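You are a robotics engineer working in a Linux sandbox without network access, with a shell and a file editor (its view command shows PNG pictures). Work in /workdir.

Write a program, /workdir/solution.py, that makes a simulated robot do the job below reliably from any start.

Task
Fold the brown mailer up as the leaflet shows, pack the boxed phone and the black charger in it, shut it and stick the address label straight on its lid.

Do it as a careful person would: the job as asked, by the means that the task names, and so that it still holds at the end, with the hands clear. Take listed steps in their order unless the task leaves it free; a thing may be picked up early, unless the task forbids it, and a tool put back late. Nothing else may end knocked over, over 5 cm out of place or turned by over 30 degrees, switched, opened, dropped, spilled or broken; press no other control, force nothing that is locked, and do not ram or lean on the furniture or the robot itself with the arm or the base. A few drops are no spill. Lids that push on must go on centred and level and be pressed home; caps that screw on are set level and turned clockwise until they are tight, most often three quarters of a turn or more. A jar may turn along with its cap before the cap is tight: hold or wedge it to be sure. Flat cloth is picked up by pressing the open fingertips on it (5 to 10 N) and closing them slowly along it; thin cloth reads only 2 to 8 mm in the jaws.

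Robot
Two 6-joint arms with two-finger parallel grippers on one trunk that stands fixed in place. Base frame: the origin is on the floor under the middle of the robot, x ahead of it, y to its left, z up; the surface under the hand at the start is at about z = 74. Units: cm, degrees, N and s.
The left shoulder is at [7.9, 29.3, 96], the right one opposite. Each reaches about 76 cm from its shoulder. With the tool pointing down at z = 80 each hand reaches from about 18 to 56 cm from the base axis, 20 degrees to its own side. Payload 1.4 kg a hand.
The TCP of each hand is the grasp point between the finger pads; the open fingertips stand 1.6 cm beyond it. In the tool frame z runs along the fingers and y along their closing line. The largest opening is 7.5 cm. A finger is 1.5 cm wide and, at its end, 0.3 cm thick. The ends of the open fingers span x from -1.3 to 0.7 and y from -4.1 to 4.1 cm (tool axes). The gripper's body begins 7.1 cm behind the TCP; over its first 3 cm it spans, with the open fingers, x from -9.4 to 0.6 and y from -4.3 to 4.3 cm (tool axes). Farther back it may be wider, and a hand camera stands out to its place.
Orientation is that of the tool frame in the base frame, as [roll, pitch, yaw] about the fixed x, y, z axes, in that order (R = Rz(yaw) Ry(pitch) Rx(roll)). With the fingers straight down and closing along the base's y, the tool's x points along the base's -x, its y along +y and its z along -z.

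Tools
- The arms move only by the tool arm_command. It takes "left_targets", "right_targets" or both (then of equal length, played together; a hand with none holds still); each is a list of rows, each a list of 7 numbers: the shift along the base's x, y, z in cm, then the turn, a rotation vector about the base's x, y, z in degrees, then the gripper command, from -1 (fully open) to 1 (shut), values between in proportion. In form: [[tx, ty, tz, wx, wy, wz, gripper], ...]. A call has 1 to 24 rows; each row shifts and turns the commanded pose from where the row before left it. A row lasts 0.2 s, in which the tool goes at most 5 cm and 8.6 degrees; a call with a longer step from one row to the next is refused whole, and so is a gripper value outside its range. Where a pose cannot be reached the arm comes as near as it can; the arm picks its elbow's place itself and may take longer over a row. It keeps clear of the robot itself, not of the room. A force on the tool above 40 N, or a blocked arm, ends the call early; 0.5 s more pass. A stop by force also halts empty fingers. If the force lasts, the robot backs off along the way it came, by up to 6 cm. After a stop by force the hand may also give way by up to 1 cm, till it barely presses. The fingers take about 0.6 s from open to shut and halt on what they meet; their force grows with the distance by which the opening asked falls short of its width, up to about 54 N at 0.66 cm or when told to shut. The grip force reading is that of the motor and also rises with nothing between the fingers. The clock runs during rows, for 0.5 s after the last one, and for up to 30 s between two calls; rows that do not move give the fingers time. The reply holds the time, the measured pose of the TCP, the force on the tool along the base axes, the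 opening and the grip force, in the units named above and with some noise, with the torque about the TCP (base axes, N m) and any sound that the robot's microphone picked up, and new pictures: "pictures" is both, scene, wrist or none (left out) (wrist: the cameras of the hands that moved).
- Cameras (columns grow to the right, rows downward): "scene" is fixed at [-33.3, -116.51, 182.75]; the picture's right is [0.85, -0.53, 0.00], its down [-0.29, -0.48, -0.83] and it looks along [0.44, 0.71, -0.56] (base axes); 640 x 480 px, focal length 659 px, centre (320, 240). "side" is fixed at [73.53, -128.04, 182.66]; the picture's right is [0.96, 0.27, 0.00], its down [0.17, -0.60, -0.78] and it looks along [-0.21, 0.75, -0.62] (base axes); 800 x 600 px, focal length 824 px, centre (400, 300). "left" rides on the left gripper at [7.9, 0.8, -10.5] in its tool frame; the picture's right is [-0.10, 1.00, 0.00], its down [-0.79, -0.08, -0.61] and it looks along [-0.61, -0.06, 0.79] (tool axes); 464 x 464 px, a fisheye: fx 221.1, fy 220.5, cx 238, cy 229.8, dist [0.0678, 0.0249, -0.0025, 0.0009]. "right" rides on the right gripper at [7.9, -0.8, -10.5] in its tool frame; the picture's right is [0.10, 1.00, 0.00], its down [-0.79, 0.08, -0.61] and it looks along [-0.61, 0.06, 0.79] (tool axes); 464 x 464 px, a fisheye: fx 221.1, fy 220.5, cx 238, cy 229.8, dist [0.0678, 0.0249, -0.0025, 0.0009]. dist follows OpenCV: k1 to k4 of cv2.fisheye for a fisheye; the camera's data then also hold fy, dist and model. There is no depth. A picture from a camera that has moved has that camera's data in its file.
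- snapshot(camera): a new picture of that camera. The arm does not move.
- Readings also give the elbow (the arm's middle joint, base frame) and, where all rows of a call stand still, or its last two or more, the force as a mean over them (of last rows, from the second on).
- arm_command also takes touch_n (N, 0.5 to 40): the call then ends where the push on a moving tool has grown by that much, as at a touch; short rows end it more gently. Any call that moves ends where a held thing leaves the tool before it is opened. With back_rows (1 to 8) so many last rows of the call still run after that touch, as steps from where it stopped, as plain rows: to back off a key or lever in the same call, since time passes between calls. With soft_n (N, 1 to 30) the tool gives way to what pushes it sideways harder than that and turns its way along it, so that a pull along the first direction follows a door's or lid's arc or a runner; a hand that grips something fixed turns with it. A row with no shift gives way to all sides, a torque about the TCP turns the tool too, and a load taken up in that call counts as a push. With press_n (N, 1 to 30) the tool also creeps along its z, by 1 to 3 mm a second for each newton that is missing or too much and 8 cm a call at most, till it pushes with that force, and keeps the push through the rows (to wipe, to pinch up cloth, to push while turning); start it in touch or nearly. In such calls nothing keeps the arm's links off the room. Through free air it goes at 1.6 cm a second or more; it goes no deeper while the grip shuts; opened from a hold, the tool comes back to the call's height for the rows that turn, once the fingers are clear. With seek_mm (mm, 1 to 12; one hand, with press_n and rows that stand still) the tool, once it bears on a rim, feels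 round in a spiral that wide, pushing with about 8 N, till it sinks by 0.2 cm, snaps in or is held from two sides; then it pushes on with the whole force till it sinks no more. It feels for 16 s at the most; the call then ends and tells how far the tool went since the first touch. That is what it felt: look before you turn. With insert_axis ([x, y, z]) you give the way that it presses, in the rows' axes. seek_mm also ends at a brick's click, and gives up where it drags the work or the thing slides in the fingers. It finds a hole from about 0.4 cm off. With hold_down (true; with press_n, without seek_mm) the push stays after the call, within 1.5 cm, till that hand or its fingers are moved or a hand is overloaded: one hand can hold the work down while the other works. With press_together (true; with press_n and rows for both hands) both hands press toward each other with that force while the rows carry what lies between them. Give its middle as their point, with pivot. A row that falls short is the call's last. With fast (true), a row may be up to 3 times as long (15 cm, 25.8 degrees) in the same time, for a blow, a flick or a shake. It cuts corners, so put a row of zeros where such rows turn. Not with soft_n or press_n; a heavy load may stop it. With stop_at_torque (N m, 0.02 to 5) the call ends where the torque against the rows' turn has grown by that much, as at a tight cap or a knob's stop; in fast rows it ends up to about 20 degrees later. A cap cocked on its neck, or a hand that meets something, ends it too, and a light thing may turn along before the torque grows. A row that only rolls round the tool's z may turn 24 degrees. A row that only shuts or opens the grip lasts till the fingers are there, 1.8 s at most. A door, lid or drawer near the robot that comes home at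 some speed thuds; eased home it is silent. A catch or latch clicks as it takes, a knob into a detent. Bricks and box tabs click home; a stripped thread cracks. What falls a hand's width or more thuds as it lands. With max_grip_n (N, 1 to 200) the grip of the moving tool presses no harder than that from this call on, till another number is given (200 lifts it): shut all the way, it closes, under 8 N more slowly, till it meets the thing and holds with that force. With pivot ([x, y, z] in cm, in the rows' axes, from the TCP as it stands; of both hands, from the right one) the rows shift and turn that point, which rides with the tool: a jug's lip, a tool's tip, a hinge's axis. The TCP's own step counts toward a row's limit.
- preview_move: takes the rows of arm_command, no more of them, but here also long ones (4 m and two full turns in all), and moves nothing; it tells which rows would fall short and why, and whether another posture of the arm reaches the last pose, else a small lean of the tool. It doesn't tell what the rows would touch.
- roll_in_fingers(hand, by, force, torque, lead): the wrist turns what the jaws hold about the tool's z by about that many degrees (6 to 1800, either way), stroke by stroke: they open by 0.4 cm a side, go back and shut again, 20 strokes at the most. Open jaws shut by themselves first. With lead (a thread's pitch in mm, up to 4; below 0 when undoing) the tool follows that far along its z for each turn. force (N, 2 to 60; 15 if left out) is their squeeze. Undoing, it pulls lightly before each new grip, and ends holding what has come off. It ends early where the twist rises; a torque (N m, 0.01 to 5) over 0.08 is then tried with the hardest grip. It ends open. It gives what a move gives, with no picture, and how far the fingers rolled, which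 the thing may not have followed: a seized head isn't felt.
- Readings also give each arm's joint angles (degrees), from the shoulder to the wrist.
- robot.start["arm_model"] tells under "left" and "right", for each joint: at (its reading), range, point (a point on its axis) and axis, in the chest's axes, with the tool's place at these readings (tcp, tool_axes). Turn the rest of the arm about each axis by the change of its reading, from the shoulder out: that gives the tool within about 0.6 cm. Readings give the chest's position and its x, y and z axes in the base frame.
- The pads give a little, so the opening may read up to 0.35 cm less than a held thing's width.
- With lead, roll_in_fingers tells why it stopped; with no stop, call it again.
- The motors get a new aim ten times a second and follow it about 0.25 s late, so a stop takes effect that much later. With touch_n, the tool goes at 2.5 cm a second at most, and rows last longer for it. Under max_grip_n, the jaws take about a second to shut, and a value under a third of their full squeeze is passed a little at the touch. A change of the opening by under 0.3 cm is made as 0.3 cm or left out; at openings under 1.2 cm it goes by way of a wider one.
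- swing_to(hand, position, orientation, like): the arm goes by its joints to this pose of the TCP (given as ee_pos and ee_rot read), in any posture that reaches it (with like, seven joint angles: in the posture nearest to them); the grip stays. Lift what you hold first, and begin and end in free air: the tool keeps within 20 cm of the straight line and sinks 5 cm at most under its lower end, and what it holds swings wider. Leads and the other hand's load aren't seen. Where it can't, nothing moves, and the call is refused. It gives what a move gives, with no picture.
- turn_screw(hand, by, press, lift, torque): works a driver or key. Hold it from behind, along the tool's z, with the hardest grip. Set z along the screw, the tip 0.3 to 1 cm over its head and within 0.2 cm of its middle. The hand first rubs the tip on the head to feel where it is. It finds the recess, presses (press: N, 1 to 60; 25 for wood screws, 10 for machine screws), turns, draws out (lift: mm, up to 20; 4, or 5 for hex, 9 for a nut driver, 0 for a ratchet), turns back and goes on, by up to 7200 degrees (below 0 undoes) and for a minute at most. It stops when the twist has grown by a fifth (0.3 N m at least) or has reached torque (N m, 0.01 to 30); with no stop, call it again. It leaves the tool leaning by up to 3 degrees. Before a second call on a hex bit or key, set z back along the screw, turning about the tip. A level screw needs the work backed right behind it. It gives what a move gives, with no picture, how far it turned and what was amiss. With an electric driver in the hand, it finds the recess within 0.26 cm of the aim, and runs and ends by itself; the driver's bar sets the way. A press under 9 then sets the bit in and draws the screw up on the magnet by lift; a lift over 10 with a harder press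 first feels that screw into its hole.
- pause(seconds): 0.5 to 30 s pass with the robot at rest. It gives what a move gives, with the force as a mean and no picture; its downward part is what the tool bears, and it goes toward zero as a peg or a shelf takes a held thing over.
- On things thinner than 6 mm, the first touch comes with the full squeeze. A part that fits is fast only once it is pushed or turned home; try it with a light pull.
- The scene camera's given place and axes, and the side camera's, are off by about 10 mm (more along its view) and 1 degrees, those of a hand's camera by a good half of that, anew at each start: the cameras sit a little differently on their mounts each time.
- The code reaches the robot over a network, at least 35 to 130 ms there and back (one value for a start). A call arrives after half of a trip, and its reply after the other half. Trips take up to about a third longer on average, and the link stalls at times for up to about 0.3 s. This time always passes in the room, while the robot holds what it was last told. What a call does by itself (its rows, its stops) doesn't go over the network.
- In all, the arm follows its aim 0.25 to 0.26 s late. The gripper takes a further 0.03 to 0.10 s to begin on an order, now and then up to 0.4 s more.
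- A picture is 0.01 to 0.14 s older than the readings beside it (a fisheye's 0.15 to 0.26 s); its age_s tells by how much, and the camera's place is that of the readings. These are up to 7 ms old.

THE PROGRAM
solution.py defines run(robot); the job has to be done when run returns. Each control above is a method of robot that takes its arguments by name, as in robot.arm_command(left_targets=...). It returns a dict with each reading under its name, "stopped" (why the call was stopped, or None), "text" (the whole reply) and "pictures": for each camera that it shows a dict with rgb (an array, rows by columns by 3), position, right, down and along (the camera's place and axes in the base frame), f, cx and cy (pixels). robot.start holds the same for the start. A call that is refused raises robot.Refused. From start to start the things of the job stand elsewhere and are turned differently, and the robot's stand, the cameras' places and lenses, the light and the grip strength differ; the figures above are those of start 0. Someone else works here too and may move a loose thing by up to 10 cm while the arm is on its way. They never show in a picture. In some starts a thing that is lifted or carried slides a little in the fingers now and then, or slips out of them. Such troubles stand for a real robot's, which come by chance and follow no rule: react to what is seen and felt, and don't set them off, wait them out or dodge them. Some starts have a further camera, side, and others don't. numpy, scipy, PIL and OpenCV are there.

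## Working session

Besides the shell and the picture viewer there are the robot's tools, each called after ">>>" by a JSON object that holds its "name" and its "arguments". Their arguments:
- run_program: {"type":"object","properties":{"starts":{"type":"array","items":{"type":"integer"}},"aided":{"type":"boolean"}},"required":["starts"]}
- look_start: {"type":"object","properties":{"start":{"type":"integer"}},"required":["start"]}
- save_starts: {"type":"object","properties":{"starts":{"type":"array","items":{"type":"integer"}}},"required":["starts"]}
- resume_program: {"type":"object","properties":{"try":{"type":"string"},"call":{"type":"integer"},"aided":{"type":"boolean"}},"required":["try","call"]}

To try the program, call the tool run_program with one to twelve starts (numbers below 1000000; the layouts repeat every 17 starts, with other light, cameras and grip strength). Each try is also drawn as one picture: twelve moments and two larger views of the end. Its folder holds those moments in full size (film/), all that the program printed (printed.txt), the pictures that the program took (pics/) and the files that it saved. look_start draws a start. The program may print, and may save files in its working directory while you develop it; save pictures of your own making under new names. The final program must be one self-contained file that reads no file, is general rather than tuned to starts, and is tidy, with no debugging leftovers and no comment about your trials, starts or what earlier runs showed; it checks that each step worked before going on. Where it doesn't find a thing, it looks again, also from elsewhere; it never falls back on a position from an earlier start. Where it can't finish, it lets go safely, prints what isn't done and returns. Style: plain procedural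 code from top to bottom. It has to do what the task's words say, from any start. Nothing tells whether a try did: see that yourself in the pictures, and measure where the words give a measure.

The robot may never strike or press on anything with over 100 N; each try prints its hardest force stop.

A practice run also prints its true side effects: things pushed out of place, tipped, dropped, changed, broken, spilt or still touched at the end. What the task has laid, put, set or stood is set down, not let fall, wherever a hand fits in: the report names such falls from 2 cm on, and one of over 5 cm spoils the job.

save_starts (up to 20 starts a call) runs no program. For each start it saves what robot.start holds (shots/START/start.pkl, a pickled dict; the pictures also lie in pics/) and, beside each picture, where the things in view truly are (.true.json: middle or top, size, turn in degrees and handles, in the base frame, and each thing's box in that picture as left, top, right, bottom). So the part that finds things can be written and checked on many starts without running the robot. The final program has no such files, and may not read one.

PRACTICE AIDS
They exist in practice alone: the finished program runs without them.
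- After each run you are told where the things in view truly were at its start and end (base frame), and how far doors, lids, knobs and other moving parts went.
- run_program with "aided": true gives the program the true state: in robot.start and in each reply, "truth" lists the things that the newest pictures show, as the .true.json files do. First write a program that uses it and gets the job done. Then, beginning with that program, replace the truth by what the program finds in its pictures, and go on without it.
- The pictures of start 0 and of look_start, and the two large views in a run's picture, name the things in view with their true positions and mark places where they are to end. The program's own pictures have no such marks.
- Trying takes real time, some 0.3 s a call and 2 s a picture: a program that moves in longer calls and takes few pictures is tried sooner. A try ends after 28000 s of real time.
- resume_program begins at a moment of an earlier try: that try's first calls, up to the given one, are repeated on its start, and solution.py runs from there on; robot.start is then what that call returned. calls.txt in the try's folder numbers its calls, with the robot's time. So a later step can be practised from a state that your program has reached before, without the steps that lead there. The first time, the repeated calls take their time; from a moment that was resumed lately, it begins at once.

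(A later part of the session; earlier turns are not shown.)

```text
truly, parts that move: brown mailer right inner wall turns from 90 (shut) to 0 (open) degrees: 0 at the start, 0 to 0 on the way, 0 at the end; brown mailer right wall top turns from 90 (shut) to 0 (open) degrees: 0 at the start, 0 to 0 on the way, 0 at the end; brown mailer left front ear turns from 90 (shut) to 0 (open) degrees: -0 at the start, -0 to -0 on the way, -0 at the end; brown mailer right outer wall turns from 90 (shut) to 0 (open) degrees: -0 at the start, -0 to -0 on the way, -0 at the end; brown mailer front wall turns from 90 (shut) to 0 (open) degrees: 0 at the start, 0 to 0 on the way, 0 at the end; brown mailer right front ear turns from 90 (shut) to 0 (open) degrees: -0 at the start, -0 to -0 on the way, -0 at the end; brown mailer right back ear turns from 90 (shut) to 0 (open) degrees: 0 at the start, 0 to 0 on the way, 0 at the end; brown mailer left outer wall turns from 90 (shut) to 0 (open) degrees: -0 at the start, -0 to -0 on the way, -0 at the end
end take the label M(42.8,-1.6,-23,t0) lid=None L[44.2, 7.3, 89.1] rel[-2.2  8.7] yaw-16 t5 z[87.9, 90.2] fd[60.7, 32.7, 77.7]

start 171: the program ran to its end; ended at 96 s after 83 calls; force stops 0; side effects: parcel label is still touched; picture: runs/141_start171/film.png
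truly, at the start (base frame, cm): brown mailer middle [42.8, -1.6, 74.1], turned -113.0 degrees; boxed phone middle [70.6, -26.2, 74.8], turned -13.0 degrees; brown mailer inside top [43.2, -1.8, 74.3], turned -113.0 degrees; black charger middle [51.1, -29.2, 75.0], turned -120.0 degrees; address label middle [57.8, 30.5, 81.5], turned -52.0 degrees; brown mailer right wall top middle [36.2, -17.0, 74.1], turned to 0.0 degrees (shut 90.0, open 0.0); brown mailer right inner wall middle [34.9, -20.2, 74.1], turned to 0.0 degrees (shut 90.0, open 0.0); brown mailer right outer wall middle [37.7, -13.7, 74.1], turned to -0.0 degrees (shut 90.0, open 0.0); brown mailer left front ear middle [39.7, 12.7, 74.1], turned to -0.0 degrees (shut 90.0, open 0.0); brown mailer right front ear middle [30.3, -9.2, 74.1], turned to -0.0 degrees (shut 90.0, open 0.0); brown mailer right back ear middle [46.0, -15.9, 74.1], turned to 0.0 degrees (shut 90.0, open 0.0); brown mailer front wall middle [34.9, 1.8, 74.1], turned to 0.0 degrees (shut 90.0, open 0.0); brown mailer left outer wall middle [48.0, 10.4, 74.1], turned to -0.0 degrees (shut 90.0, open 0.0); brown mailer left wall top middle [49.4, 13.7, 74.1], turned to 0.0 degrees (shut 90.0, open 0.0); brown mailer right lid wing middle [54.2, -18.6, 74.1], turned to 0.0 degrees (shut 90.0, open 0.0); brown mailer back wall middle [50.8, -5.1, 74.1], turned to -0.0 degrees (shut 90.0, open 0.0)
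truly, at the end (base frame, cm): brown mailer middle [42.8, -1.6, 74.1], turned -113.0 degrees; boxed phone middle [70.6, -26.2, 74.8], turned -13.0 degrees; brown mailer inside top [43.2, -1.8, 74.3], turned -113.0 degrees; black charger middle [51.1, -29.2, 75.0], turned -120.0 degrees; address label middle [43.1, 7.9, 86.8], turned -125.0 degrees; brown mailer left front ear middle [39.7, 12.7, 74.1], turned to -0.0 degrees (shut 90.0, open 0.0); brown mailer front wall middle [34.9, 1.8, 74.1], turned to 0.0 degrees (shut 90.0, open 0.0); brown mailer left outer wall middle [48.0, 10.4, 74.1], turned to -0.0 degrees (shut 90.0, open 0.0); brown mailer left wall top middle [49.4, 13.7, 74.1], turned to 0.0 degrees (shut 90.0, open 0.0); brown mailer left inner wall middle [50.8, 16.9, 74.1], turned to 0.0 degrees (shut 90.0, open 0.0); brown mailer left back ear middle [55.4, 5.9, 74.1], turned to 0.0 degrees (shut 90.0, open 0.0); brown mailer right inner wall middle [34.9, -20.2, 74.1], turned to 0.0 degrees (shut 90.0, open 0.0); brown mailer back wall middle [50.8, -5.1, 74.1], turned to -0.0 degrees (shut 90.0, open 0.0); brown mailer right front ear middle [30.3, -9.2, 74.1], turned to -0.0 degrees (shut 90.0, open 0.0); brown mailer right wall top middle [36.2, -17.0, 74.1], turned to 0.0 degrees (shut 90.0, open 0.0); brown mailer right outer wall middle [37.7, -13.7, 74.1], turned to -0.0 degrees (shut 90.0, open 0.0)
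truly, parts that move: brown mailer right wall top turns from 90 (shut) to 0 (open) degrees: 0 at the start, 0 to 0 on the way, 0 at the end; brown mailer right inner wall turns from 90 (shut) to 0 (open) degrees: 0 at the start, 0 to 0 on the way, 0 at the end; brown mailer right outer wall turns from 90 (shut) to 0 (open) degrees: -0 at the start, -0 to -0 on the way, -0 at the end; brown mailer left front ear turns from 90 (shut) to 0 (open) degrees: -0 at the start, -0 to -0 on the way, -0 at the end; brown mailer right front ear turns from 90 (shut) to 0 (open) degrees: -0 at the start, -0 to -0 on the way, -0 at the end; brown mailer right back ear turns from 90 (shut) to 0 (open) degrees: 0 at the start, 0 to 0 on the way, 0 at the end; brown mailer front wall turns from 90 (shut) to 0 (open) degrees: 0 at the start, 0 to 0 on the way, 0 at the end; brown mailer left outer wall turns from 90 (shut) to 0 (open) degrees: -0 at the start, -0 to -0 on the way, -0 at the end
end take the label M(42.8,-1.6,-23,t0) lid=None L[43.1, 7.9, 86.8] rel[-3.4  8.9] yaw-12 t50 z[83.0, 90.5] fd[60.7, 32.7, 77.7]

start 182: the program ran to its end; ended at 94 s after 83 calls; force stops 0; side effects: parcel label is still touched; picture: runs/141_start182/film.png
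truly, at the start (base frame, cm): brown mailer middle [25.9, 6.7, 74.1], turned -105.0 degrees; boxed phone middle [37.2, -20.5, 74.8], turned 160.0 degrees; brown mailer inside top [26.3, 6.6, 74.3], turned -105.0 degrees; black charger middle [22.2, -23.7, 75.0], turned 88.0 degrees; address label middle [40.1, 47.1, 81.5], turned -98.0 degrees; brown mailer left outer wall middle [29.3, 19.4, 74.1], turned to -0.0 degrees (shut 90.0, open 0.0); brown mailer left wall top middle [30.2, 22.8, 74.1], turned to 0.0 degrees (shut 90.0, open 0.0); brown mailer left back ear middle [37.2, 16.0, 74.1], turned to 0.0 degrees (shut 90.0, open 0.0); brown mailer right back ear middle [31.1, -7.0, 74.1], turned to 0.0 degrees (shut 90.0, open 0.0); brown mailer left front ear middle [20.7, 20.4, 74.1], turned to -0.0 degrees (shut 90.0, open 0.0); brown mailer left inner wall middle [31.1, 26.2, 74.1], turned to 0.0 degrees (shut 90.0, open 0.0); brown mailer right lid wing middle [39.6, -8.4, 74.1], turned to 0.0 degrees (shut 90.0, open 0.0); brown mailer back wall middle [34.3, 4.5, 74.1], turned to -0.0 degrees (shut 90.0, open 0.0); brown mailer right wall top middle [21.6, -9.4, 74.1], turned to 0.0 degrees (shut 90.0, open 0.0); brown mailer right outer wall middle [22.6, -6.0, 74.1], turned to -0.0 degrees (shut 90.0, open 0.0); brown mailer right inner wall middle [20.7, -12.8, 74.1], turned to 0.0 degrees (shut 90.0, open 0.0)
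truly, at the end (base frame, cm): brown mailer middle [25.9, 6.7, 74.1], turned -105.0 degrees; boxed phone middle [37.2, -20.5, 74.8], turned 160.0 degrees; brown mailer inside top [26.3, 6.6, 74.3], turned -105.0 degrees; black charger middle [22.2, -23.7, 75.0], turned 88.0 degrees; address label middle [42.5, 8.3, 86.9], turned -124.0 degrees; brown mailer back wall middle [34.3, 4.5, 74.1], turned to -0.0 degrees (shut 90.0, open 0.0); brown mailer left back ear middle [37.2, 16.0, 74.1], turned to 0.0 degrees (shut 90.0, open 0.0); brown mailer lid middle [42.5, 2.3, 74.1], turned to -0.0 degrees (shut 90.0, open 0.0); brown mailer left lid wing middle [45.3, 13.0, 74.1], turned to 0.0 degrees (shut 90.0, open 0.0); brown mailer left outer wall middle [29.3, 19.4, 74.1], turned to -0.0 degrees (shut 90.0, open 0.0); brown mailer tuck flap middle [50.3, 0.2, 74.1], turned to -0.0 degrees (shut 90.0, open 0.0); brown mailer left wall top middle [30.2, 22.8, 74.1], turned to 0.0 degrees (shut 90.0, open 0.0); brown mailer right back ear middle [31.1, -7.0, 74.1], turned to 0.0 degrees (shut 90.0, open 0.0); brown mailer right lid wing middle [39.6, -8.4, 74.1], turned to 0.0 degrees (shut 90.0, open 0.0); brown mailer left inner wall middle [31.1, 26.2, 74.1], turned to 0.0 degrees (shut 90.0, open 0.0); brown mailer front wall middle [17.6, 8.9, 74.1], turned to -0.0 degrees (shut 90.0, open 0.0)
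truly, parts that move: brown mailer left outer wall turns from 90 (shut) to 0 (open) degrees: -0 at the start, -0 to -0 on the way, -0 at the end; brown mailer left wall top turns from 90 (shut) to 0 (open) degrees: 0 at the start, 0 to 0 on the way, 0 at the end; brown mailer left back ear turns from 90 (shut) to 0 (open) degrees: 0 at the start, 0 to 0 on the way, 0 at the end; brown mailer right back ear turns from 90 (shut) to 0 (open) degrees: 0 at the start, 0 to 0 on the way, 0 at the end; brown mailer left front ear turns from 90 (shut) to 0 (open) degrees: -0 at the start, -0 to -0 on the way, -0 at the end; brown mailer left inner wall turns from 90 (shut) to 0 (open) degrees: 0 at the start, 0 to 0 on the way, 0 at the end; brown mailer right lid wing turns from 90 (shut) to 0 (open) degrees: 0 at the start, 0 to 0 on the way, 0 at the end; brown mailer back wall turns from 90 (shut) to 0 (open) degrees: -0 at the start, -0 to -0 on the way, -0 at the end
end take the label M(25.9,6.7,-15,t0) lid=None L[42.5, 8.3, 86.9] rel[15.6  5.8] yaw-19 t49 z[83.2, 90.7] fd[43.8, 46.5, 77.7]

start 165: the program ran to its end; ended at 95 s after 83 calls; force stops 0; side effects: parcel label is still touched; picture: runs/141_start165/film.png
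truly, at the start (base frame, cm): brown mailer middle [25.9, 6.7, 74.1], turned -105.0 degrees; boxed phone middle [37.3, -20.5, 74.8], turned 160.0 degrees; brown mailer inside top [26.3, 6.6, 74.3], turned -105.0 degrees; black charger middle [22.3, -23.7, 75.0], turned 88.0 degrees; address label middle [40.1, 47.1, 81.5], turned -98.0 degrees; brown mailer right back ear middle [31.1, -7.0, 74.1], turned to 0.0 degrees (shut 90.0, open 0.0); brown mailer right lid wing middle [39.6, -8.4, 74.1], turned to 0.0 degrees (shut 90.0, open 0.0); brown mailer right outer wall middle [22.6, -6.0, 74.1], turned to -0.0 degrees (shut 90.0, open 0.0); brown mailer right wall top middle [21.6, -9.4, 74.1], turned to 0.0 degrees (shut 90.0, open 0.0); brown mailer right inner wall middle [20.7, -12.8, 74.1], turned to 0.0 degrees (shut 90.0, open 0.0); brown mailer back wall middle [34.3, 4.5, 74.1], turned to -0.0 degrees (shut 90.0, open 0.0); brown mailer lid middle [42.5, 2.3, 74.1], turned to -0.0 degrees (shut 90.0, open 0.0); brown mailer left outer wall middle [29.3, 19.4, 74.1], turned to -0.0 degrees (shut 90.0, open 0.0); brown mailer left back ear middle [37.2, 16.0, 74.1], turned to 0.0 degrees (shut 90.0, open 0.0); brown mailer left wall top middle [30.2, 22.8, 74.1], turned to 0.0 degrees (shut 90.0, open 0.0); brown mailer right front ear middle [14.6, -2.6, 74.1], turned to -0.0 degrees (shut 90.0, open 0.0)
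truly, at the end (base frame, cm): brown mailer middle [25.9, 6.7, 74.1], turned -105.0 degrees; boxed phone middle [37.3, -20.5, 74.8], turned 160.0 degrees; brown mailer inside top [26.3, 6.6, 74.3], turned -105.0 degrees; black charger middle [22.3, -23.7, 75.0], turned 88.0 degrees; address label middle [42.1, 8.2, 87.1], turned -124.0 degrees; brown mailer back wall middle [34.3, 4.5, 74.1], turned to -0.0 degrees (shut 90.0, open 0.0); brown mailer left back ear middle [37.2, 16.0, 74.1], turned to 0.0 degrees (shut 90.0, open 0.0); brown mailer lid middle [42.5, 2.3, 74.1], turned to -0.0 degrees (shut 90.0, open 0.0); brown mailer left lid wing middle [45.3, 13.0, 74.1], turned to 0.0 degrees (shut 90.0, open 0.0); brown mailer left outer wall middle [29.3, 19.4, 74.1], turned to -0.0 degrees (shut 90.0, open 0.0); brown mailer tuck flap middle [50.3, 0.2, 74.1], turned to -0.0 degrees (shut 90.0, open 0.0); brown mailer left wall top middle [30.2, 22.8, 74.1], turned to 0.0 degrees (shut 90.0, open 0.0); brown mailer right back ear middle [31.1, -7.0, 74.1], turned to 0.0 degrees (shut 90.0, open 0.0); brown mailer right lid wing middle [39.6, -8.4, 74.1], turned to 0.0 degrees (shut 90.0, open 0.0); brown mailer left inner wall middle [31.1, 26.2, 74.1], turned to 0.0 degrees (shut 90.0, open 0.0); brown mailer front wall middle [17.6, 8.9, 74.1], turned to -0.0 degrees (shut 90.0, open 0.0)
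truly, parts that move: brown mailer right back ear turns from 90 (shut) to 0 (open) degrees: 0 at the start, 0 to 0 on the way, 0 at the end; brown mailer right lid wing turns from 90 (shut) to 0 (open) degrees: 0 at the start, 0 to 0 on the way, 0 at the end; brown mailer right outer wall turns from 90 (shut) to 0 (open) degrees: -0 at the start, -0 to -0 on the way, -0 at the end; brown mailer right wall top turns from 90 (shut) to 0 (open) degrees: 0 at the start, 0 to 0 on the way, 0 at the end; brown mailer right inner wall turns from 90 (shut) to 0 (open) degrees: 0 at the start, 0 to 0 on the way, 0 at the end; brown mailer back wall turns from 90 (shut) to 0 (open) degrees: -0 at the start, -0 to -0 on the way, -0 at the end; brown mailer lid turns from 90 (shut) to 0 (open) degrees: -0 at the start, -0 to -0 on the way, -0 at the end; brown mailer left outer wall turns from 90 (shut) to 0 (open) degrees: -0 at the start, -0 to -0 on the way, -0 at the end
end take the label M(25.9,6.7,-15,t0) lid=None L[42.1, 8.2, 87.1] rel[15.3  5.6] yaw-19 t49 z[83.4, 90.8] fd[43.7, 46.6, 77.7]

start 202: the program ran to its end; ended at 98 s after 83 calls; force stops 0; side effects: parcel label is still touched; picture: runs/141_start202/film.png
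truly, at the start (base frame, cm): brown mailer middle [33.0, 4.4, 74.1], turned -82.0 degrees; boxed phone middle [38.9, -33.0, 74.8], turned 105.0 degrees; brown mailer inside top [33.4, 4.5, 74.3], turned -82.0 degrees; black charger middle [48.0, -11.4, 75.0], turned 57.0 degrees; address label middle [44.2, 27.1, 81.5], turned -80.0 degrees; brown mailer right wall top middle [35.3, -12.1, 74.1], turned to 0.0 degrees (shut 90.0, open 0.0); brown mailer right outer wall middle [34.8, -8.5, 74.1], turned to -0.0 degrees (shut 90.0, open 0.0); brown mailer right front ear middle [26.2, -8.5, 74.1], turned to -0.0 degrees (shut 90.0, open 0.0); brown mailer right inner wall middle [35.7, -15.6, 74.1], turned to 0.0 degrees (shut 90.0, open 0.0); brown mailer left outer wall middle [31.2, 17.4, 74.1], turned to -0.0 degrees (shut 90.0, open 0.0); brown mailer left wall top middle [30.7, 21.0, 74.1], turned to 0.0 degrees (shut 90.0, open 0.0); brown mailer left front ear middle [22.9, 15.1, 74.1], turned to -0.0 degrees (shut 90.0, open 0.0); brown mailer right back ear middle [43.0, -6.2, 74.1], turned to 0.0 degrees (shut 90.0, open 0.0); brown mailer left inner wall middle [30.2, 24.5, 74.1], turned to 0.0 degrees (shut 90.0, open 0.0); brown mailer left back ear middle [39.8, 17.4, 74.1], turned to 0.0 degrees (shut 90.0, open 0.0); brown mailer front wall middle [24.4, 3.3, 74.1], turned to 0.0 degrees (shut 90.0, open 0.0)
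truly, at the end (base frame, cm): brown mailer middle [33.0, 4.4, 74.1], turned -82.0 degrees; boxed phone middle [38.9, -33.0, 74.8], turned 105.0 degrees; brown mailer inside top [33.4, 4.5, 74.3], turned -82.0 degrees; black charger middle [48.0, -11.4, 75.0], turned 57.0 degrees; address label middle [42.6, 7.4, 88.9], turned -128.0 degrees; brown mailer back wall middle [41.6, 5.6, 74.1], turned to -0.0 degrees (shut 90.0, open 0.0); brown mailer left back ear middle [39.8, 17.4, 74.1], turned to 0.0 degrees (shut 90.0, open 0.0); brown mailer left outer wall middle [31.2, 17.4, 74.1], turned to -0.0 degrees (shut 90.0, open 0.0); brown mailer lid middle [50.0, 6.8, 74.1], turned to -0.0 degrees (shut 90.0, open 0.0); brown mailer front wall middle [24.4, 3.3, 74.1], turned to 0.0 degrees (shut 90.0, open 0.0); brown mailer left wall top middle [30.7, 21.0, 74.1], turned to 0.0 degrees (shut 90.0, open 0.0); brown mailer left lid wing middle [48.5, 17.8, 74.1], turned to 0.0 degrees (shut 90.0, open 0.0); brown mailer left front ear middle [22.9, 15.1, 74.1], turned to -0.0 degrees (shut 90.0, open 0.0); brown mailer right back ear middle [43.0, -6.2, 74.1], turned to 0.0 degrees (shut 90.0, open 0.0); brown mailer right outer wall middle [34.8, -8.5, 74.1], turned to -0.0 degrees (shut 90.0, open 0.0); brown mailer left inner wall middle [30.2, 24.5, 74.1], turned to 0.0 degrees (shut 90.0, open 0.0)
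truly, parts that move: brown mailer right wall top turns from 90 (shut) to 0 (open) degrees: 0 at the start, 0 to 0 on the way, 0 at the end; brown mailer right outer wall turns from 90 (shut) to 0 (open) degrees: -0 at the start, -0 to -0 on the way, -0 at the end; brown mailer right front ear turns from 90 (shut) to 0 (open) degrees: -0 at the start, -0 to -0 on the way, -0 at the end; brown mailer right inner wall turns from 90 (shut) to 0 (open) degrees: 0 at the start, 0 to 0 on the way, 0 at the end; brown mailer left outer wall turns from 90 (shut) to 0 (open) degrees: -0 at the start, -0 to -0 on the way, -0 at the end; brown mailer left wall top turns from 90 (shut) to 0 (open) degrees: 0 at the start, 0 to 0 on the way, 0 at the end; brown mailer left front ear turns from 90 (shut) to 0 (open) degrees: -0 at the start, -0 to -0 on the way, -0 at the end; brown mailer right back ear turns from 90 (shut) to 0 (open) degrees: 0 at the start, 0 to 0 on the way, 0 at the end
end take the label M(33.0,4.4,8,t0) lid=None L[42.6, 7.4, 88.9] rel[9.9 1.6] yaw-46 t14 z[87.0, 90.8] fd[47.8, 27.7, 77.7]

start 185: the program ran to its end; ended at 106 s after 83 calls; force stops 0; side effects: parcel label is still touched; picture: runs/141_start185/film.png
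truly, at the start (base frame, cm): brown mailer middle [33.0, 4.4, 74.1], turned -82.0 degrees; boxed phone middle [38.9, -33.0, 74.8], turned 105.0 degrees; brown mailer inside top [33.4, 4.5, 74.3], turned -82.0 degrees; black charger middle [48.0, -11.4, 75.0], turned 57.0 degrees; address label middle [44.2, 27.0, 81.5], turned -80.0 degrees; brown mailer right wall top middle [35.3, -12.1, 74.1], turned to 0.0 degrees (shut 90.0, open 0.0); brown mailer right front ear middle [26.2, -8.5, 74.1], turned to -0.0 degrees (shut 90.0, open 0.0); brown mailer right outer wall middle [34.8, -8.5, 74.1], turned to -0.0 degrees (shut 90.0, open 0.0); brown mailer right inner wall middle [35.7, -15.6, 74.1], turned to 0.0 degrees (shut 90.0, open 0.0); brown mailer right back ear middle [43.0, -6.2, 74.1], turned to 0.0 degrees (shut 90.0, open 0.0); brown mailer front wall middle [24.4, 3.3, 74.1], turned to 0.0 degrees (shut 90.0, open 0.0); brown mailer left front ear middle [22.9, 15.0, 74.1], turned to -0.0 degrees (shut 90.0, open 0.0); brown mailer left outer wall middle [31.2, 17.4, 74.1], turned to -0.0 degrees (shut 90.0, open 0.0); brown mailer back wall middle [41.6, 5.6, 74.1], turned to -0.0 degrees (shut 90.0, open 0.0); brown mailer left wall top middle [30.7, 21.0, 74.1], turned to 0.0 degrees (shut 90.0, open 0.0); brown mailer right lid wing middle [51.5, -4.2, 74.1], turned to 0.0 degrees (shut 90.0, open 0.0)
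truly, at the end (base frame, cm): brown mailer middle [33.0, 4.4, 74.1], turned -82.0 degrees; boxed phone middle [38.9, -33.0, 74.8], turned 105.0 degrees; brown mailer inside top [33.4, 4.5, 74.3], turned -82.0 degrees; black charger middle [48.0, -11.4, 75.0], turned 57.0 degrees; address label middle [42.6, 7.7, 88.6], turned -130.0 degrees; brown mailer back wall middle [41.6, 5.6, 74.1], turned to -0.0 degrees (shut 90.0, open 0.0); brown mailer left back ear middle [39.8, 17.4, 74.1], turned to 0.0 degrees (shut 90.0, open 0.0); brown mailer left outer wall middle [31.2, 17.4, 74.1], turned to -0.0 degrees (shut 90.0, open 0.0); brown mailer lid middle [50.0, 6.8, 74.1], turned to -0.0 degrees (shut 90.0, open 0.0); brown mailer front wall middle [24.4, 3.3, 74.1], turned to 0.0 degrees (shut 90.0, open 0.0); brown mailer left wall top middle [30.7, 21.0, 74.1], turned to 0.0 degrees (shut 90.0, open 0.0); brown mailer left lid wing middle [48.5, 17.8, 74.1], turned to 0.0 degrees (shut 90.0, open 0.0); brown mailer left front ear middle [22.9, 15.0, 74.1], turned to -0.0 degrees (shut 90.0, open 0.0); brown mailer right back ear middle [43.0, -6.2, 74.1], turned to 0.0 degrees (shut 90.0, open 0.0); brown mailer left inner wall middle [30.2, 24.5, 74.1], turned to 0.0 degrees (shut 90.0, open 0.0); brown mailer right outer wall middle [34.8, -8.5, 74.1], turned to -0.0 degrees (shut 90.0, open 0.0)
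truly, parts that move: brown mailer right wall top turns from 90 (shut) to 0 (open) degrees: 0 at the start, 0 to 0 on the way, 0 at the end; brown mailer right front ear turns from 90 (shut) to 0 (open) degrees: -0 at the start, -0 to -0 on the way, -0 at the end; brown mailer right outer wall turns from 90 (shut) to 0 (open) degrees: -0 at the start, -0 to -0 on the way, -0 at the end; brown mailer right inner wall turns from 90 (shut) to 0 (open) degrees: 0 at the start, 0 to 0 on the way, 0 at the end; brown mailer right back ear turns from 90 (shut) to 0 (open) degrees: 0 at the start, 0 to 0 on the way, 0 at the end; brown mailer front wall turns from 90 (shut) to 0 (open) degrees: 0 at the start, 0 to 0 on the way, 0 at the end; brown mailer left front ear turns from 90 (shut) to 0 (open) degrees: -0 at the start, -0 to -0 on the way, -0 at the end; brown mailer left outer wall turns from 90 (shut) to 0 (open) degrees: -0 at the start, -0 to -0 on the way, -0 at the end
end take the label M(33.0,4.4,8,t0) lid=None L[42.6, 7.7, 88.6] rel[10.   1.9] yaw-48 t18 z[86.5, 90.6] fd[47.8, 27.7, 77.7]

start 152: the program ran to its end; ended at 96 s after 83 calls; force stops 0; side effects: parcel label is still touched; picture: runs/141_start152/film.png
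truly, at the start (base frame, cm): brown mailer middle [44.3, 3.3, 74.1], turned -122.0 degrees; boxed phone middle [48.5, -34.2, 74.8], turned 123.0 degrees; brown mailer inside top [44.7, 3.1, 74.3], turned -122.0 degrees; black charger middle [35.8, -31.0, 75.0], turned 94.0 degrees; address label middle [36.1, 35.8, 81.5], turned -96.0 degrees; brown mailer front wall middle [37.0, 8.0, 74.1], turned to 0.0 degrees (shut 90.0, open 0.0); brown mailer right front ear middle [30.8, -2.1, 74.1], turned to -0.0 degrees (shut 90.0, open 0.0); brown mailer right inner wall middle [33.5, -13.7, 74.1], turned to 0.0 degrees (shut 90.0, open 0.0); brown mailer right wall top middle [35.4, -10.8, 74.1], turned to 0.0 degrees (shut 90.0, open 0.0); brown mailer left front ear middle [43.5, 17.9, 74.1], turned to -0.0 degrees (shut 90.0, open 0.0); brown mailer right outer wall middle [37.3, -7.7, 74.1], turned to -0.0 degrees (shut 90.0, open 0.0); brown mailer right back ear middle [45.2, -11.3, 74.1], turned to 0.0 degrees (shut 90.0, open 0.0); brown mailer left outer wall middle [51.3, 14.4, 74.1], turned to -0.0 degrees (shut 90.0, open 0.0); brown mailer left wall top middle [53.3, 17.4, 74.1], turned to 0.0 degrees (shut 90.0, open 0.0); brown mailer back wall middle [51.6, -1.3, 74.1], turned to -0.0 degrees (shut 90.0, open 0.0); label feeder middle [39.8, 35.5, 77.7], turned -96.0 degrees
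truly, at the end (base frame, cm): brown mailer middle [44.3, 3.3, 74.1], turned -122.0 degrees; boxed phone middle [48.5, -34.2, 74.8], turned 123.0 degrees; brown mailer inside top [44.7, 3.1, 74.3], turned -122.0 degrees; black charger middle [35.8, -31.0, 75.0], turned 94.0 degrees; address label middle [41.0, 9.5, 87.8], turned -122.0 degrees; brown mailer front wall middle [37.0, 8.0, 74.1], turned to 0.0 degrees (shut 90.0, open 0.0); brown mailer left front ear middle [43.5, 17.9, 74.1], turned to -0.0 degrees (shut 90.0, open 0.0); brown mailer right front ear middle [30.8, -2.1, 74.1], turned to -0.0 degrees (shut 90.0, open 0.0); brown mailer left outer wall middle [51.3, 14.4, 74.1], turned to -0.0 degrees (shut 90.0, open 0.0); brown mailer right outer wall middle [37.3, -7.7, 74.1], turned to -0.0 degrees (shut 90.0, open 0.0); brown mailer left wall top middle [53.3, 17.4, 74.1], turned to 0.0 degrees (shut 90.0, open 0.0); brown mailer back wall middle [51.6, -1.3, 74.1], turned to -0.0 degrees (shut 90.0, open 0.0); brown mailer right wall top middle [35.4, -10.8, 74.1], turned to 0.0 degrees (shut 90.0, open 0.0); brown mailer right inner wall middle [33.5, -13.7, 74.1], turned to 0.0 degrees (shut 90.0, open 0.0); brown mailer left inner wall middle [55.1, 20.4, 74.1], turned to 0.0 degrees (shut 90.0, open 0.0); brown mailer left back ear middle [57.9, 8.8, 74.1], turned to 0.0 degrees (shut 90.0, open 0.0)
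truly, parts that move: brown mailer front wall turns from 90 (shut) to 0 (open) degrees: 0 at the start, 0 to 0 on the way, 0 at the end; brown mailer right front ear turns from 90 (shut) to 0 (open) degrees: -0 at the start, -0 to -0 on the way, -0 at the end; brown mailer right inner wall turns from 90 (shut) to 0 (open) degrees: 0 at the start, 0 to 0 on the way, 0 at the end; brown mailer right wall top turns from 90 (shut) to 0 (open) degrees: 0 at the start, 0 to 0 on the way, 0 at the end; brown mailer left front ear turns from 90 (shut) to 0 (open) degrees: -0 at the start, -0 to -0 on the way, -0 at the end; brown mailer right outer wall turns from 90 (shut) to 0 (open) degrees: -0 at the start, -0 to -0 on the way, -0 at the end; brown mailer right back ear turns from 90 (shut) to 0 (open) degrees: 0 at the start, 0 to 0 on the way, 0 at the end; brown mailer left outer wall turns from 90 (shut) to 0 (open) degrees: -0 at the start, -0 to -0 on the way, -0 at the end
end take the label M(44.3,3.3,-32,t0) lid=None L[41.0, 9.5, 87.8] rel[-6.1  3.5] yaw0 t43 z[84.4, 91.1] fd[39.8, 35.5, 77.7]

start 169: the program ran to its end; ended at 98 s after 83 calls; force stops 0; side effects: parcel label is still touched; picture: runs/141_start169/film.png
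truly, at the start (base frame, cm): brown mailer middle [44.3, 3.3, 74.1], turned -122.0 degrees; boxed phone middle [48.5, -34.2, 74.8], turned 123.0 degrees; brown mailer inside top [44.7, 3.1, 74.3], turned -122.0 degrees; black charger middle [35.8, -31.0, 75.0], turned 94.0 degrees; address label middle [36.1, 35.8, 81.5], turned -96.0 degrees; brown mailer right inner wall middle [33.5, -13.7, 74.1], turned to 0.0 degrees (shut 90.0, open 0.0); brown mailer right wall top middle [35.4, -10.8, 74.1], turned to 0.0 degrees (shut 90.0, open 0.0); brown mailer front wall middle [37.0, 8.0, 74.1], turned to 0.0 degrees (shut 90.0, open 0.0); brown mailer right outer wall middle [37.3, -7.7, 74.1], turned to -0.0 degrees (shut 90.0, open 0.0); brown mailer right back ear middle [45.2, -11.3, 74.1], turned to 0.0 degrees (shut 90.0, open 0.0); brown mailer right front ear middle [30.8, -2.1, 74.1], turned to -0.0 degrees (shut 90.0, open 0.0); brown mailer left front ear middle [43.5, 17.9, 74.1], turned to -0.0 degrees (shut 90.0, open 0.0); brown mailer right lid wing middle [52.9, -15.2, 74.1], turned to 0.0 degrees (shut 90.0, open 0.0); brown mailer left outer wall middle [51.3, 14.4, 74.1], turned to -0.0 degrees (shut 90.0, open 0.0); brown mailer back wall middle [51.6, -1.3, 74.1], turned to -0.0 degrees (shut 90.0, open 0.0); brown mailer left wall top middle [53.3, 17.4, 74.1], turned to 0.0 degrees (shut 90.0, open 0.0)
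truly, at the end (base frame, cm): brown mailer middle [44.3, 3.3, 74.1], turned -122.0 degrees; boxed phone middle [48.5, -34.2, 74.8], turned 123.0 degrees; brown mailer inside top [44.7, 3.1, 74.3], turned -122.0 degrees; black charger middle [35.8, -31.0, 75.0], turned 94.0 degrees; address label middle [42.0, 8.9, 89.4], turned -122.0 degrees; brown mailer front wall middle [37.0, 8.0, 74.1], turned to 0.0 degrees (shut 90.0, open 0.0); brown mailer left front ear middle [43.5, 17.9, 74.1], turned to -0.0 degrees (shut 90.0, open 0.0); brown mailer right front ear middle [30.8, -2.1, 74.1], turned to -0.0 degrees (shut 90.0, open 0.0); brown mailer left outer wall middle [51.3, 14.4, 74.1], turned to -0.0 degrees (shut 90.0, open 0.0); brown mailer right outer wall middle [37.3, -7.7, 74.1], turned to -0.0 degrees (shut 90.0, open 0.0); brown mailer left wall top middle [53.3, 17.4, 74.1], turned to 0.0 degrees (shut 90.0, open 0.0); brown mailer back wall middle [51.6, -1.3, 74.1], turned to -0.0 degrees (shut 90.0, open 0.0); brown mailer right wall top middle [35.4, -10.8, 74.1], turned to 0.0 degrees (shut 90.0, open 0.0); brown mailer right inner wall middle [33.5, -13.7, 74.1], turned to 0.0 degrees (shut 90.0, open 0.0); brown mailer left back ear middle [57.9, 8.8, 74.1], turned to 0.0 degrees (shut 90.0, open 0.0); brown mailer left inner wall middle [55.1, 20.4, 74.1], turned to 0.0 degrees (shut 90.0, open 0.0)
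truly, parts that move: brown mailer right inner wall turns from 90 (shut) to 0 (open) degrees: 0 at the start, 0 to 0 on the way, 0 at the end; brown mailer right wall top turns from 90 (shut) to 0 (open) degrees: 0 at the start, 0 to 0 on the way, 0 at the end; brown mailer front wall turns from 90 (shut) to 0 (open) degrees: 0 at the start, 0 to 0 on the way, 0 at the end; brown mailer right outer wall turns from 90 (shut) to 0 (open) degrees: -0 at the start, -0 to -0 on the way, -0 at the end; brown mailer right back ear turns from 90 (shut) to 0 (open) degrees: 0 at the start, 0 to 0 on the way, 0 at the end; brown mailer right front ear turns from 90 (shut) to 0 (open) degrees: -0 at the start, -0 to -0 on the way, -0 at the end; brown mailer left front ear turns from 90 (shut) to 0 (open) degrees: -0 at the start, -0 to -0 on the way, -0 at the end; brown mailer right lid wing turns from 90 (shut) to 0 (open) degrees: 0 at the start, 0 to 0 on the way, 0 at the end
end take the label M(44.3,3.3,-32,t0) lid=None L[42.0, 8.9, 89.4] rel[-4.9  3.5] yaw0 t13 z[87.5, 91.4] fd[39.8, 35.5, 77.7]

start 166: the program ran to its end; ended at 99 s after 83 calls; force stops 0; side effects: parcel label is still touched; picture: runs/141_start166/film.png
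truly, at the start (base frame, cm): brown mailer middle [29.6, -7.1, 74.1], turned -85.0 degrees; boxed phone middle [49.1, -35.3, 74.8], turned -171.0 degrees; brown mailer inside top [30.0, -7.1, 74.3], turned -85.0 degrees; black charger middle [31.2, -38.1, 75.0], turned 99.0 degrees; address label middle [50.2, 29.7, 81.5], turned -76.0 degrees; brown mailer left outer wall middle [28.4, 5.9, 74.1], turned to -0.0 degrees (shut 90.0, open 0.0); brown mailer right inner wall middle [31.5, -27.2, 74.1], turned to 0.0 degrees (shut 90.0, open 0.0); brown mailer left wall top middle [28.1, 9.5, 74.1], turned to 0.0 degrees (shut 90.0, open 0.0); brown mailer right wall top middle [31.2, -23.7, 74.1], turned to 0.0 degrees (shut 90.0, open 0.0); brown mailer left front ear middle [20.1, 3.9, 74.1], turned to -0.0 degrees (shut 90.0, open 0.0); brown mailer left inner wall middle [27.8, 13.0, 74.1], turned to 0.0 degrees (shut 90.0, open 0.0); brown mailer right outer wall middle [30.9, -20.2, 74.1], turned to -0.0 degrees (shut 90.0, open 0.0); brown mailer left back ear middle [37.0, 5.5, 74.1], turned to 0.0 degrees (shut 90.0, open 0.0); brown mailer right back ear middle [39.2, -18.1, 74.1], turned to 0.0 degrees (shut 90.0, open 0.0); brown mailer right front ear middle [22.3, -19.7, 74.1], turned to -0.0 degrees (shut 90.0, open 0.0); brown mailer front wall middle [21.1, -7.9, 74.1], turned to -0.0 degrees (shut 90.0, open 0.0)
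truly, at the end (base frame, cm): brown mailer middle [29.6, -7.1, 74.1], turned -85.0 degrees; boxed phone middle [49.1, -35.3, 74.8], turned -171.0 degrees; brown mailer inside top [30.0, -7.1, 74.3], turned -85.0 degrees; black charger middle [31.2, -38.1, 75.0], turned 99.0 degrees; address label middle [44.2, 7.8, 88.6], turned -129.0 degrees; brown mailer left back ear middle [37.0, 5.5, 74.1], turned to 0.0 degrees (shut 90.0, open 0.0); brown mailer left lid wing middle [45.7, 5.5, 74.1], turned to 0.0 degrees (shut 90.0, open 0.0); brown mailer left wall top middle [28.1, 9.5, 74.1], turned to 0.0 degrees (shut 90.0, open 0.0); brown mailer left outer wall middle [28.4, 5.9, 74.1], turned to -0.0 degrees (shut 90.0, open 0.0); brown mailer left inner wall middle [27.8, 13.0, 74.1], turned to 0.0 degrees (shut 90.0, open 0.0); brown mailer right inner wall middle [31.5, -27.2, 74.1], turned to 0.0 degrees (shut 90.0, open 0.0); brown mailer back wall middle [38.3, -6.3, 74.1], turned to -0.0 degrees (shut 90.0, open 0.0); brown mailer right wall top middle [31.2, -23.7, 74.1], turned to 0.0 degrees (shut 90.0, open 0.0); brown mailer lid middle [46.7, -5.5, 74.1], turned to -0.0 degrees (shut 90.0, open 0.0); brown mailer right outer wall middle [30.9, -20.2, 74.1], turned to -0.0 degrees (shut 90.0, open 0.0); brown mailer right back ear middle [39.2, -18.1, 74.1], turned to 0.0 degrees (shut 90.0, open 0.0)
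truly, parts that move: brown mailer left outer wall turns from 90 (shut) to 0 (open) degrees: -0 at the start, -0 to -0 on the way, -0 at the end; brown mailer right inner wall turns from 90 (shut) to 0 (open) degrees: 0 at the start, 0 to 0 on the way, 0 at the end; brown mailer left wall top turns from 90 (shut) to 0 (open) degrees: 0 at the start, 0 to 0 on the way, 0 at the end; brown mailer right wall top turns from 90 (shut) to 0 (open) degrees: 0 at the start, 0 to 0 on the way, 0 at the end; brown mailer left front ear turns from 90 (shut) to 0 (open) degrees: -0 at the start, -0 to -0 on the way, -0 at the end; brown mailer left inner wall turns from 90 (shut) to 0 (open) degrees: 0 at the start, 0 to 0 on the way, 0 at the end; brown mailer right outer wall turns from 90 (shut) to 0 (open) degrees: -0 at the start, -0 to -0 on the way, -0 at the end; brown mailer left back ear turns from 90 (shut) to 0 (open) degrees: 0 at the start, 0 to 0 on the way, 0 at the end
end take the label M(29.6,-7.1,5,t0) lid=None L[44.2, 7.8, 88.6] rel[15.8 13.6] yaw-44 t11 z[86.9, 90.4] fd[53.8, 30.7, 77.7]

start 190: the program ran to its end; ended at 95 s after 83 calls; force stops 0; side effects: parcel label is still touched; picture: runs/141_start190/film.png
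truly, at the start (base frame, cm): brown mailer middle [29.4, 2.7, 74.1], turned -102.0 degrees; boxed phone middle [33.7, -42.2, 75.0], turned -68.0 degrees; brown mailer inside top [29.8, 2.6, 74.3], turned -102.0 degrees; black charger middle [33.6, -27.9, 75.0], turned 81.0 degrees; address label middle [50.4, 32.7, 81.5], turned -66.0 degrees; brown mailer front wall middle [21.0, 4.5, 74.1], turned to 0.0 degrees (shut 90.0, open 0.0); brown mailer right inner wall middle [25.2, -17.0, 74.1], turned to 0.0 degrees (shut 90.0, open 0.0); brown mailer right back ear middle [35.2, -10.7, 74.1], turned to 0.0 degrees (shut 90.0, open 0.0); brown mailer right wall top middle [25.9, -13.6, 74.1], turned to 0.0 degrees (shut 90.0, open 0.0); brown mailer left front ear middle [23.5, 16.1, 74.1], turned to -0.0 degrees (shut 90.0, open 0.0); brown mailer back wall middle [37.9, 0.9, 74.1], turned to -0.0 degrees (shut 90.0, open 0.0); brown mailer left outer wall middle [32.1, 15.5, 74.1], turned to -0.0 degrees (shut 90.0, open 0.0); brown mailer right outer wall middle [26.7, -10.1, 74.1], turned to -0.0 degrees (shut 90.0, open 0.0); brown mailer right lid wing middle [43.9, -11.7, 74.1], turned to 0.0 degrees (shut 90.0, open 0.0); brown mailer right front ear middle [18.6, -7.1, 74.1], turned to -0.0 degrees (shut 90.0, open 0.0); brown mailer left wall top middle [32.9, 19.0, 74.1], turned to 0.0 degrees (shut 90.0, open 0.0)
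truly, at the end (base frame, cm): brown mailer middle [29.4, 2.7, 74.1], turned -102.0 degrees; boxed phone middle [33.7, -42.2, 75.0], turned -68.0 degrees; brown mailer inside top [29.8, 2.6, 74.3], turned -102.0 degrees; black charger middle [33.6, -27.9, 75.0], turned 81.0 degrees; address label middle [41.4, 7.9, 86.9], turned -126.0 degrees; brown mailer left back ear middle [40.2, 12.6, 74.1], turned to 0.0 degrees (shut 90.0, open 0.0); brown mailer back wall middle [37.9, 0.9, 74.1], turned to -0.0 degrees (shut 90.0, open 0.0); brown mailer left outer wall middle [32.1, 15.5, 74.1], turned to -0.0 degrees (shut 90.0, open 0.0); brown mailer left wall top middle [32.9, 19.0, 74.1], turned to 0.0 degrees (shut 90.0, open 0.0); brown mailer left lid wing middle [48.5, 10.0, 74.1], turned to 0.0 degrees (shut 90.0, open 0.0); brown mailer lid middle [46.2, -0.8, 74.1], turned to -0.0 degrees (shut 90.0, open 0.0); brown mailer left inner wall middle [33.6, 22.5, 74.1], turned to 0.0 degrees (shut 90.0, open 0.0); brown mailer left front ear middle [23.5, 16.1, 74.1], turned to -0.0 degrees (shut 90.0, open 0.0); brown mailer front wall middle [21.0, 4.5, 74.1], turned to 0.0 degrees (shut 90.0, open 0.0); brown mailer right back ear middle [35.2, -10.7, 74.1], turned to 0.0 degrees (shut 90.0, open 0.0); brown mailer tuck flap middle [54.1, -2.5, 74.1], turned to -0.0 degrees (shut 90.0, open 0.0)
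truly, parts that move: brown mailer front wall turns from 90 (shut) to 0 (open) degrees: 0 at the start, 0 to 0 on the way, 0 at the end; brown mailer right inner wall turns from 90 (shut) to 0 (open) degrees: 0 at the start, 0 to 0 on the way, 0 at the end; brown mailer right back ear turns from 90 (shut) to 0 (open) degrees: 0 at the start, 0 to 0 on the way, 0 at the end; brown mailer right wall top turns from 90 (shut) to 0 (open) degrees: 0 at the start, 0 to 0 on the way, 0 at the end; brown mailer left front ear turns from 90 (shut) to 0 (open) degrees: -0 at the start, -0 to -0 on the way, -0 at the end; brown mailer back wall turns from 90 (shut) to 0 (open) degrees: -0 at the start, -0 to -0 on the way, -0 at the end; brown mailer left outer wall turns from 90 (shut) to 0 (open) degrees: -0 at the start, -0 to -0 on the way, -0 at the end; brown mailer right outer wall turns from 90 (shut) to 0 (open) degrees: -0 at the start, -0 to -0 on the way, -0 at the end
end take the label M(29.4,2.7,-12,t0) lid=None L[41.4, 7.9, 86.9] rel[10.7  7.6] yaw-24 t51 z[83.0, 90.7] fd[53.8, 34.2, 77.7]
```

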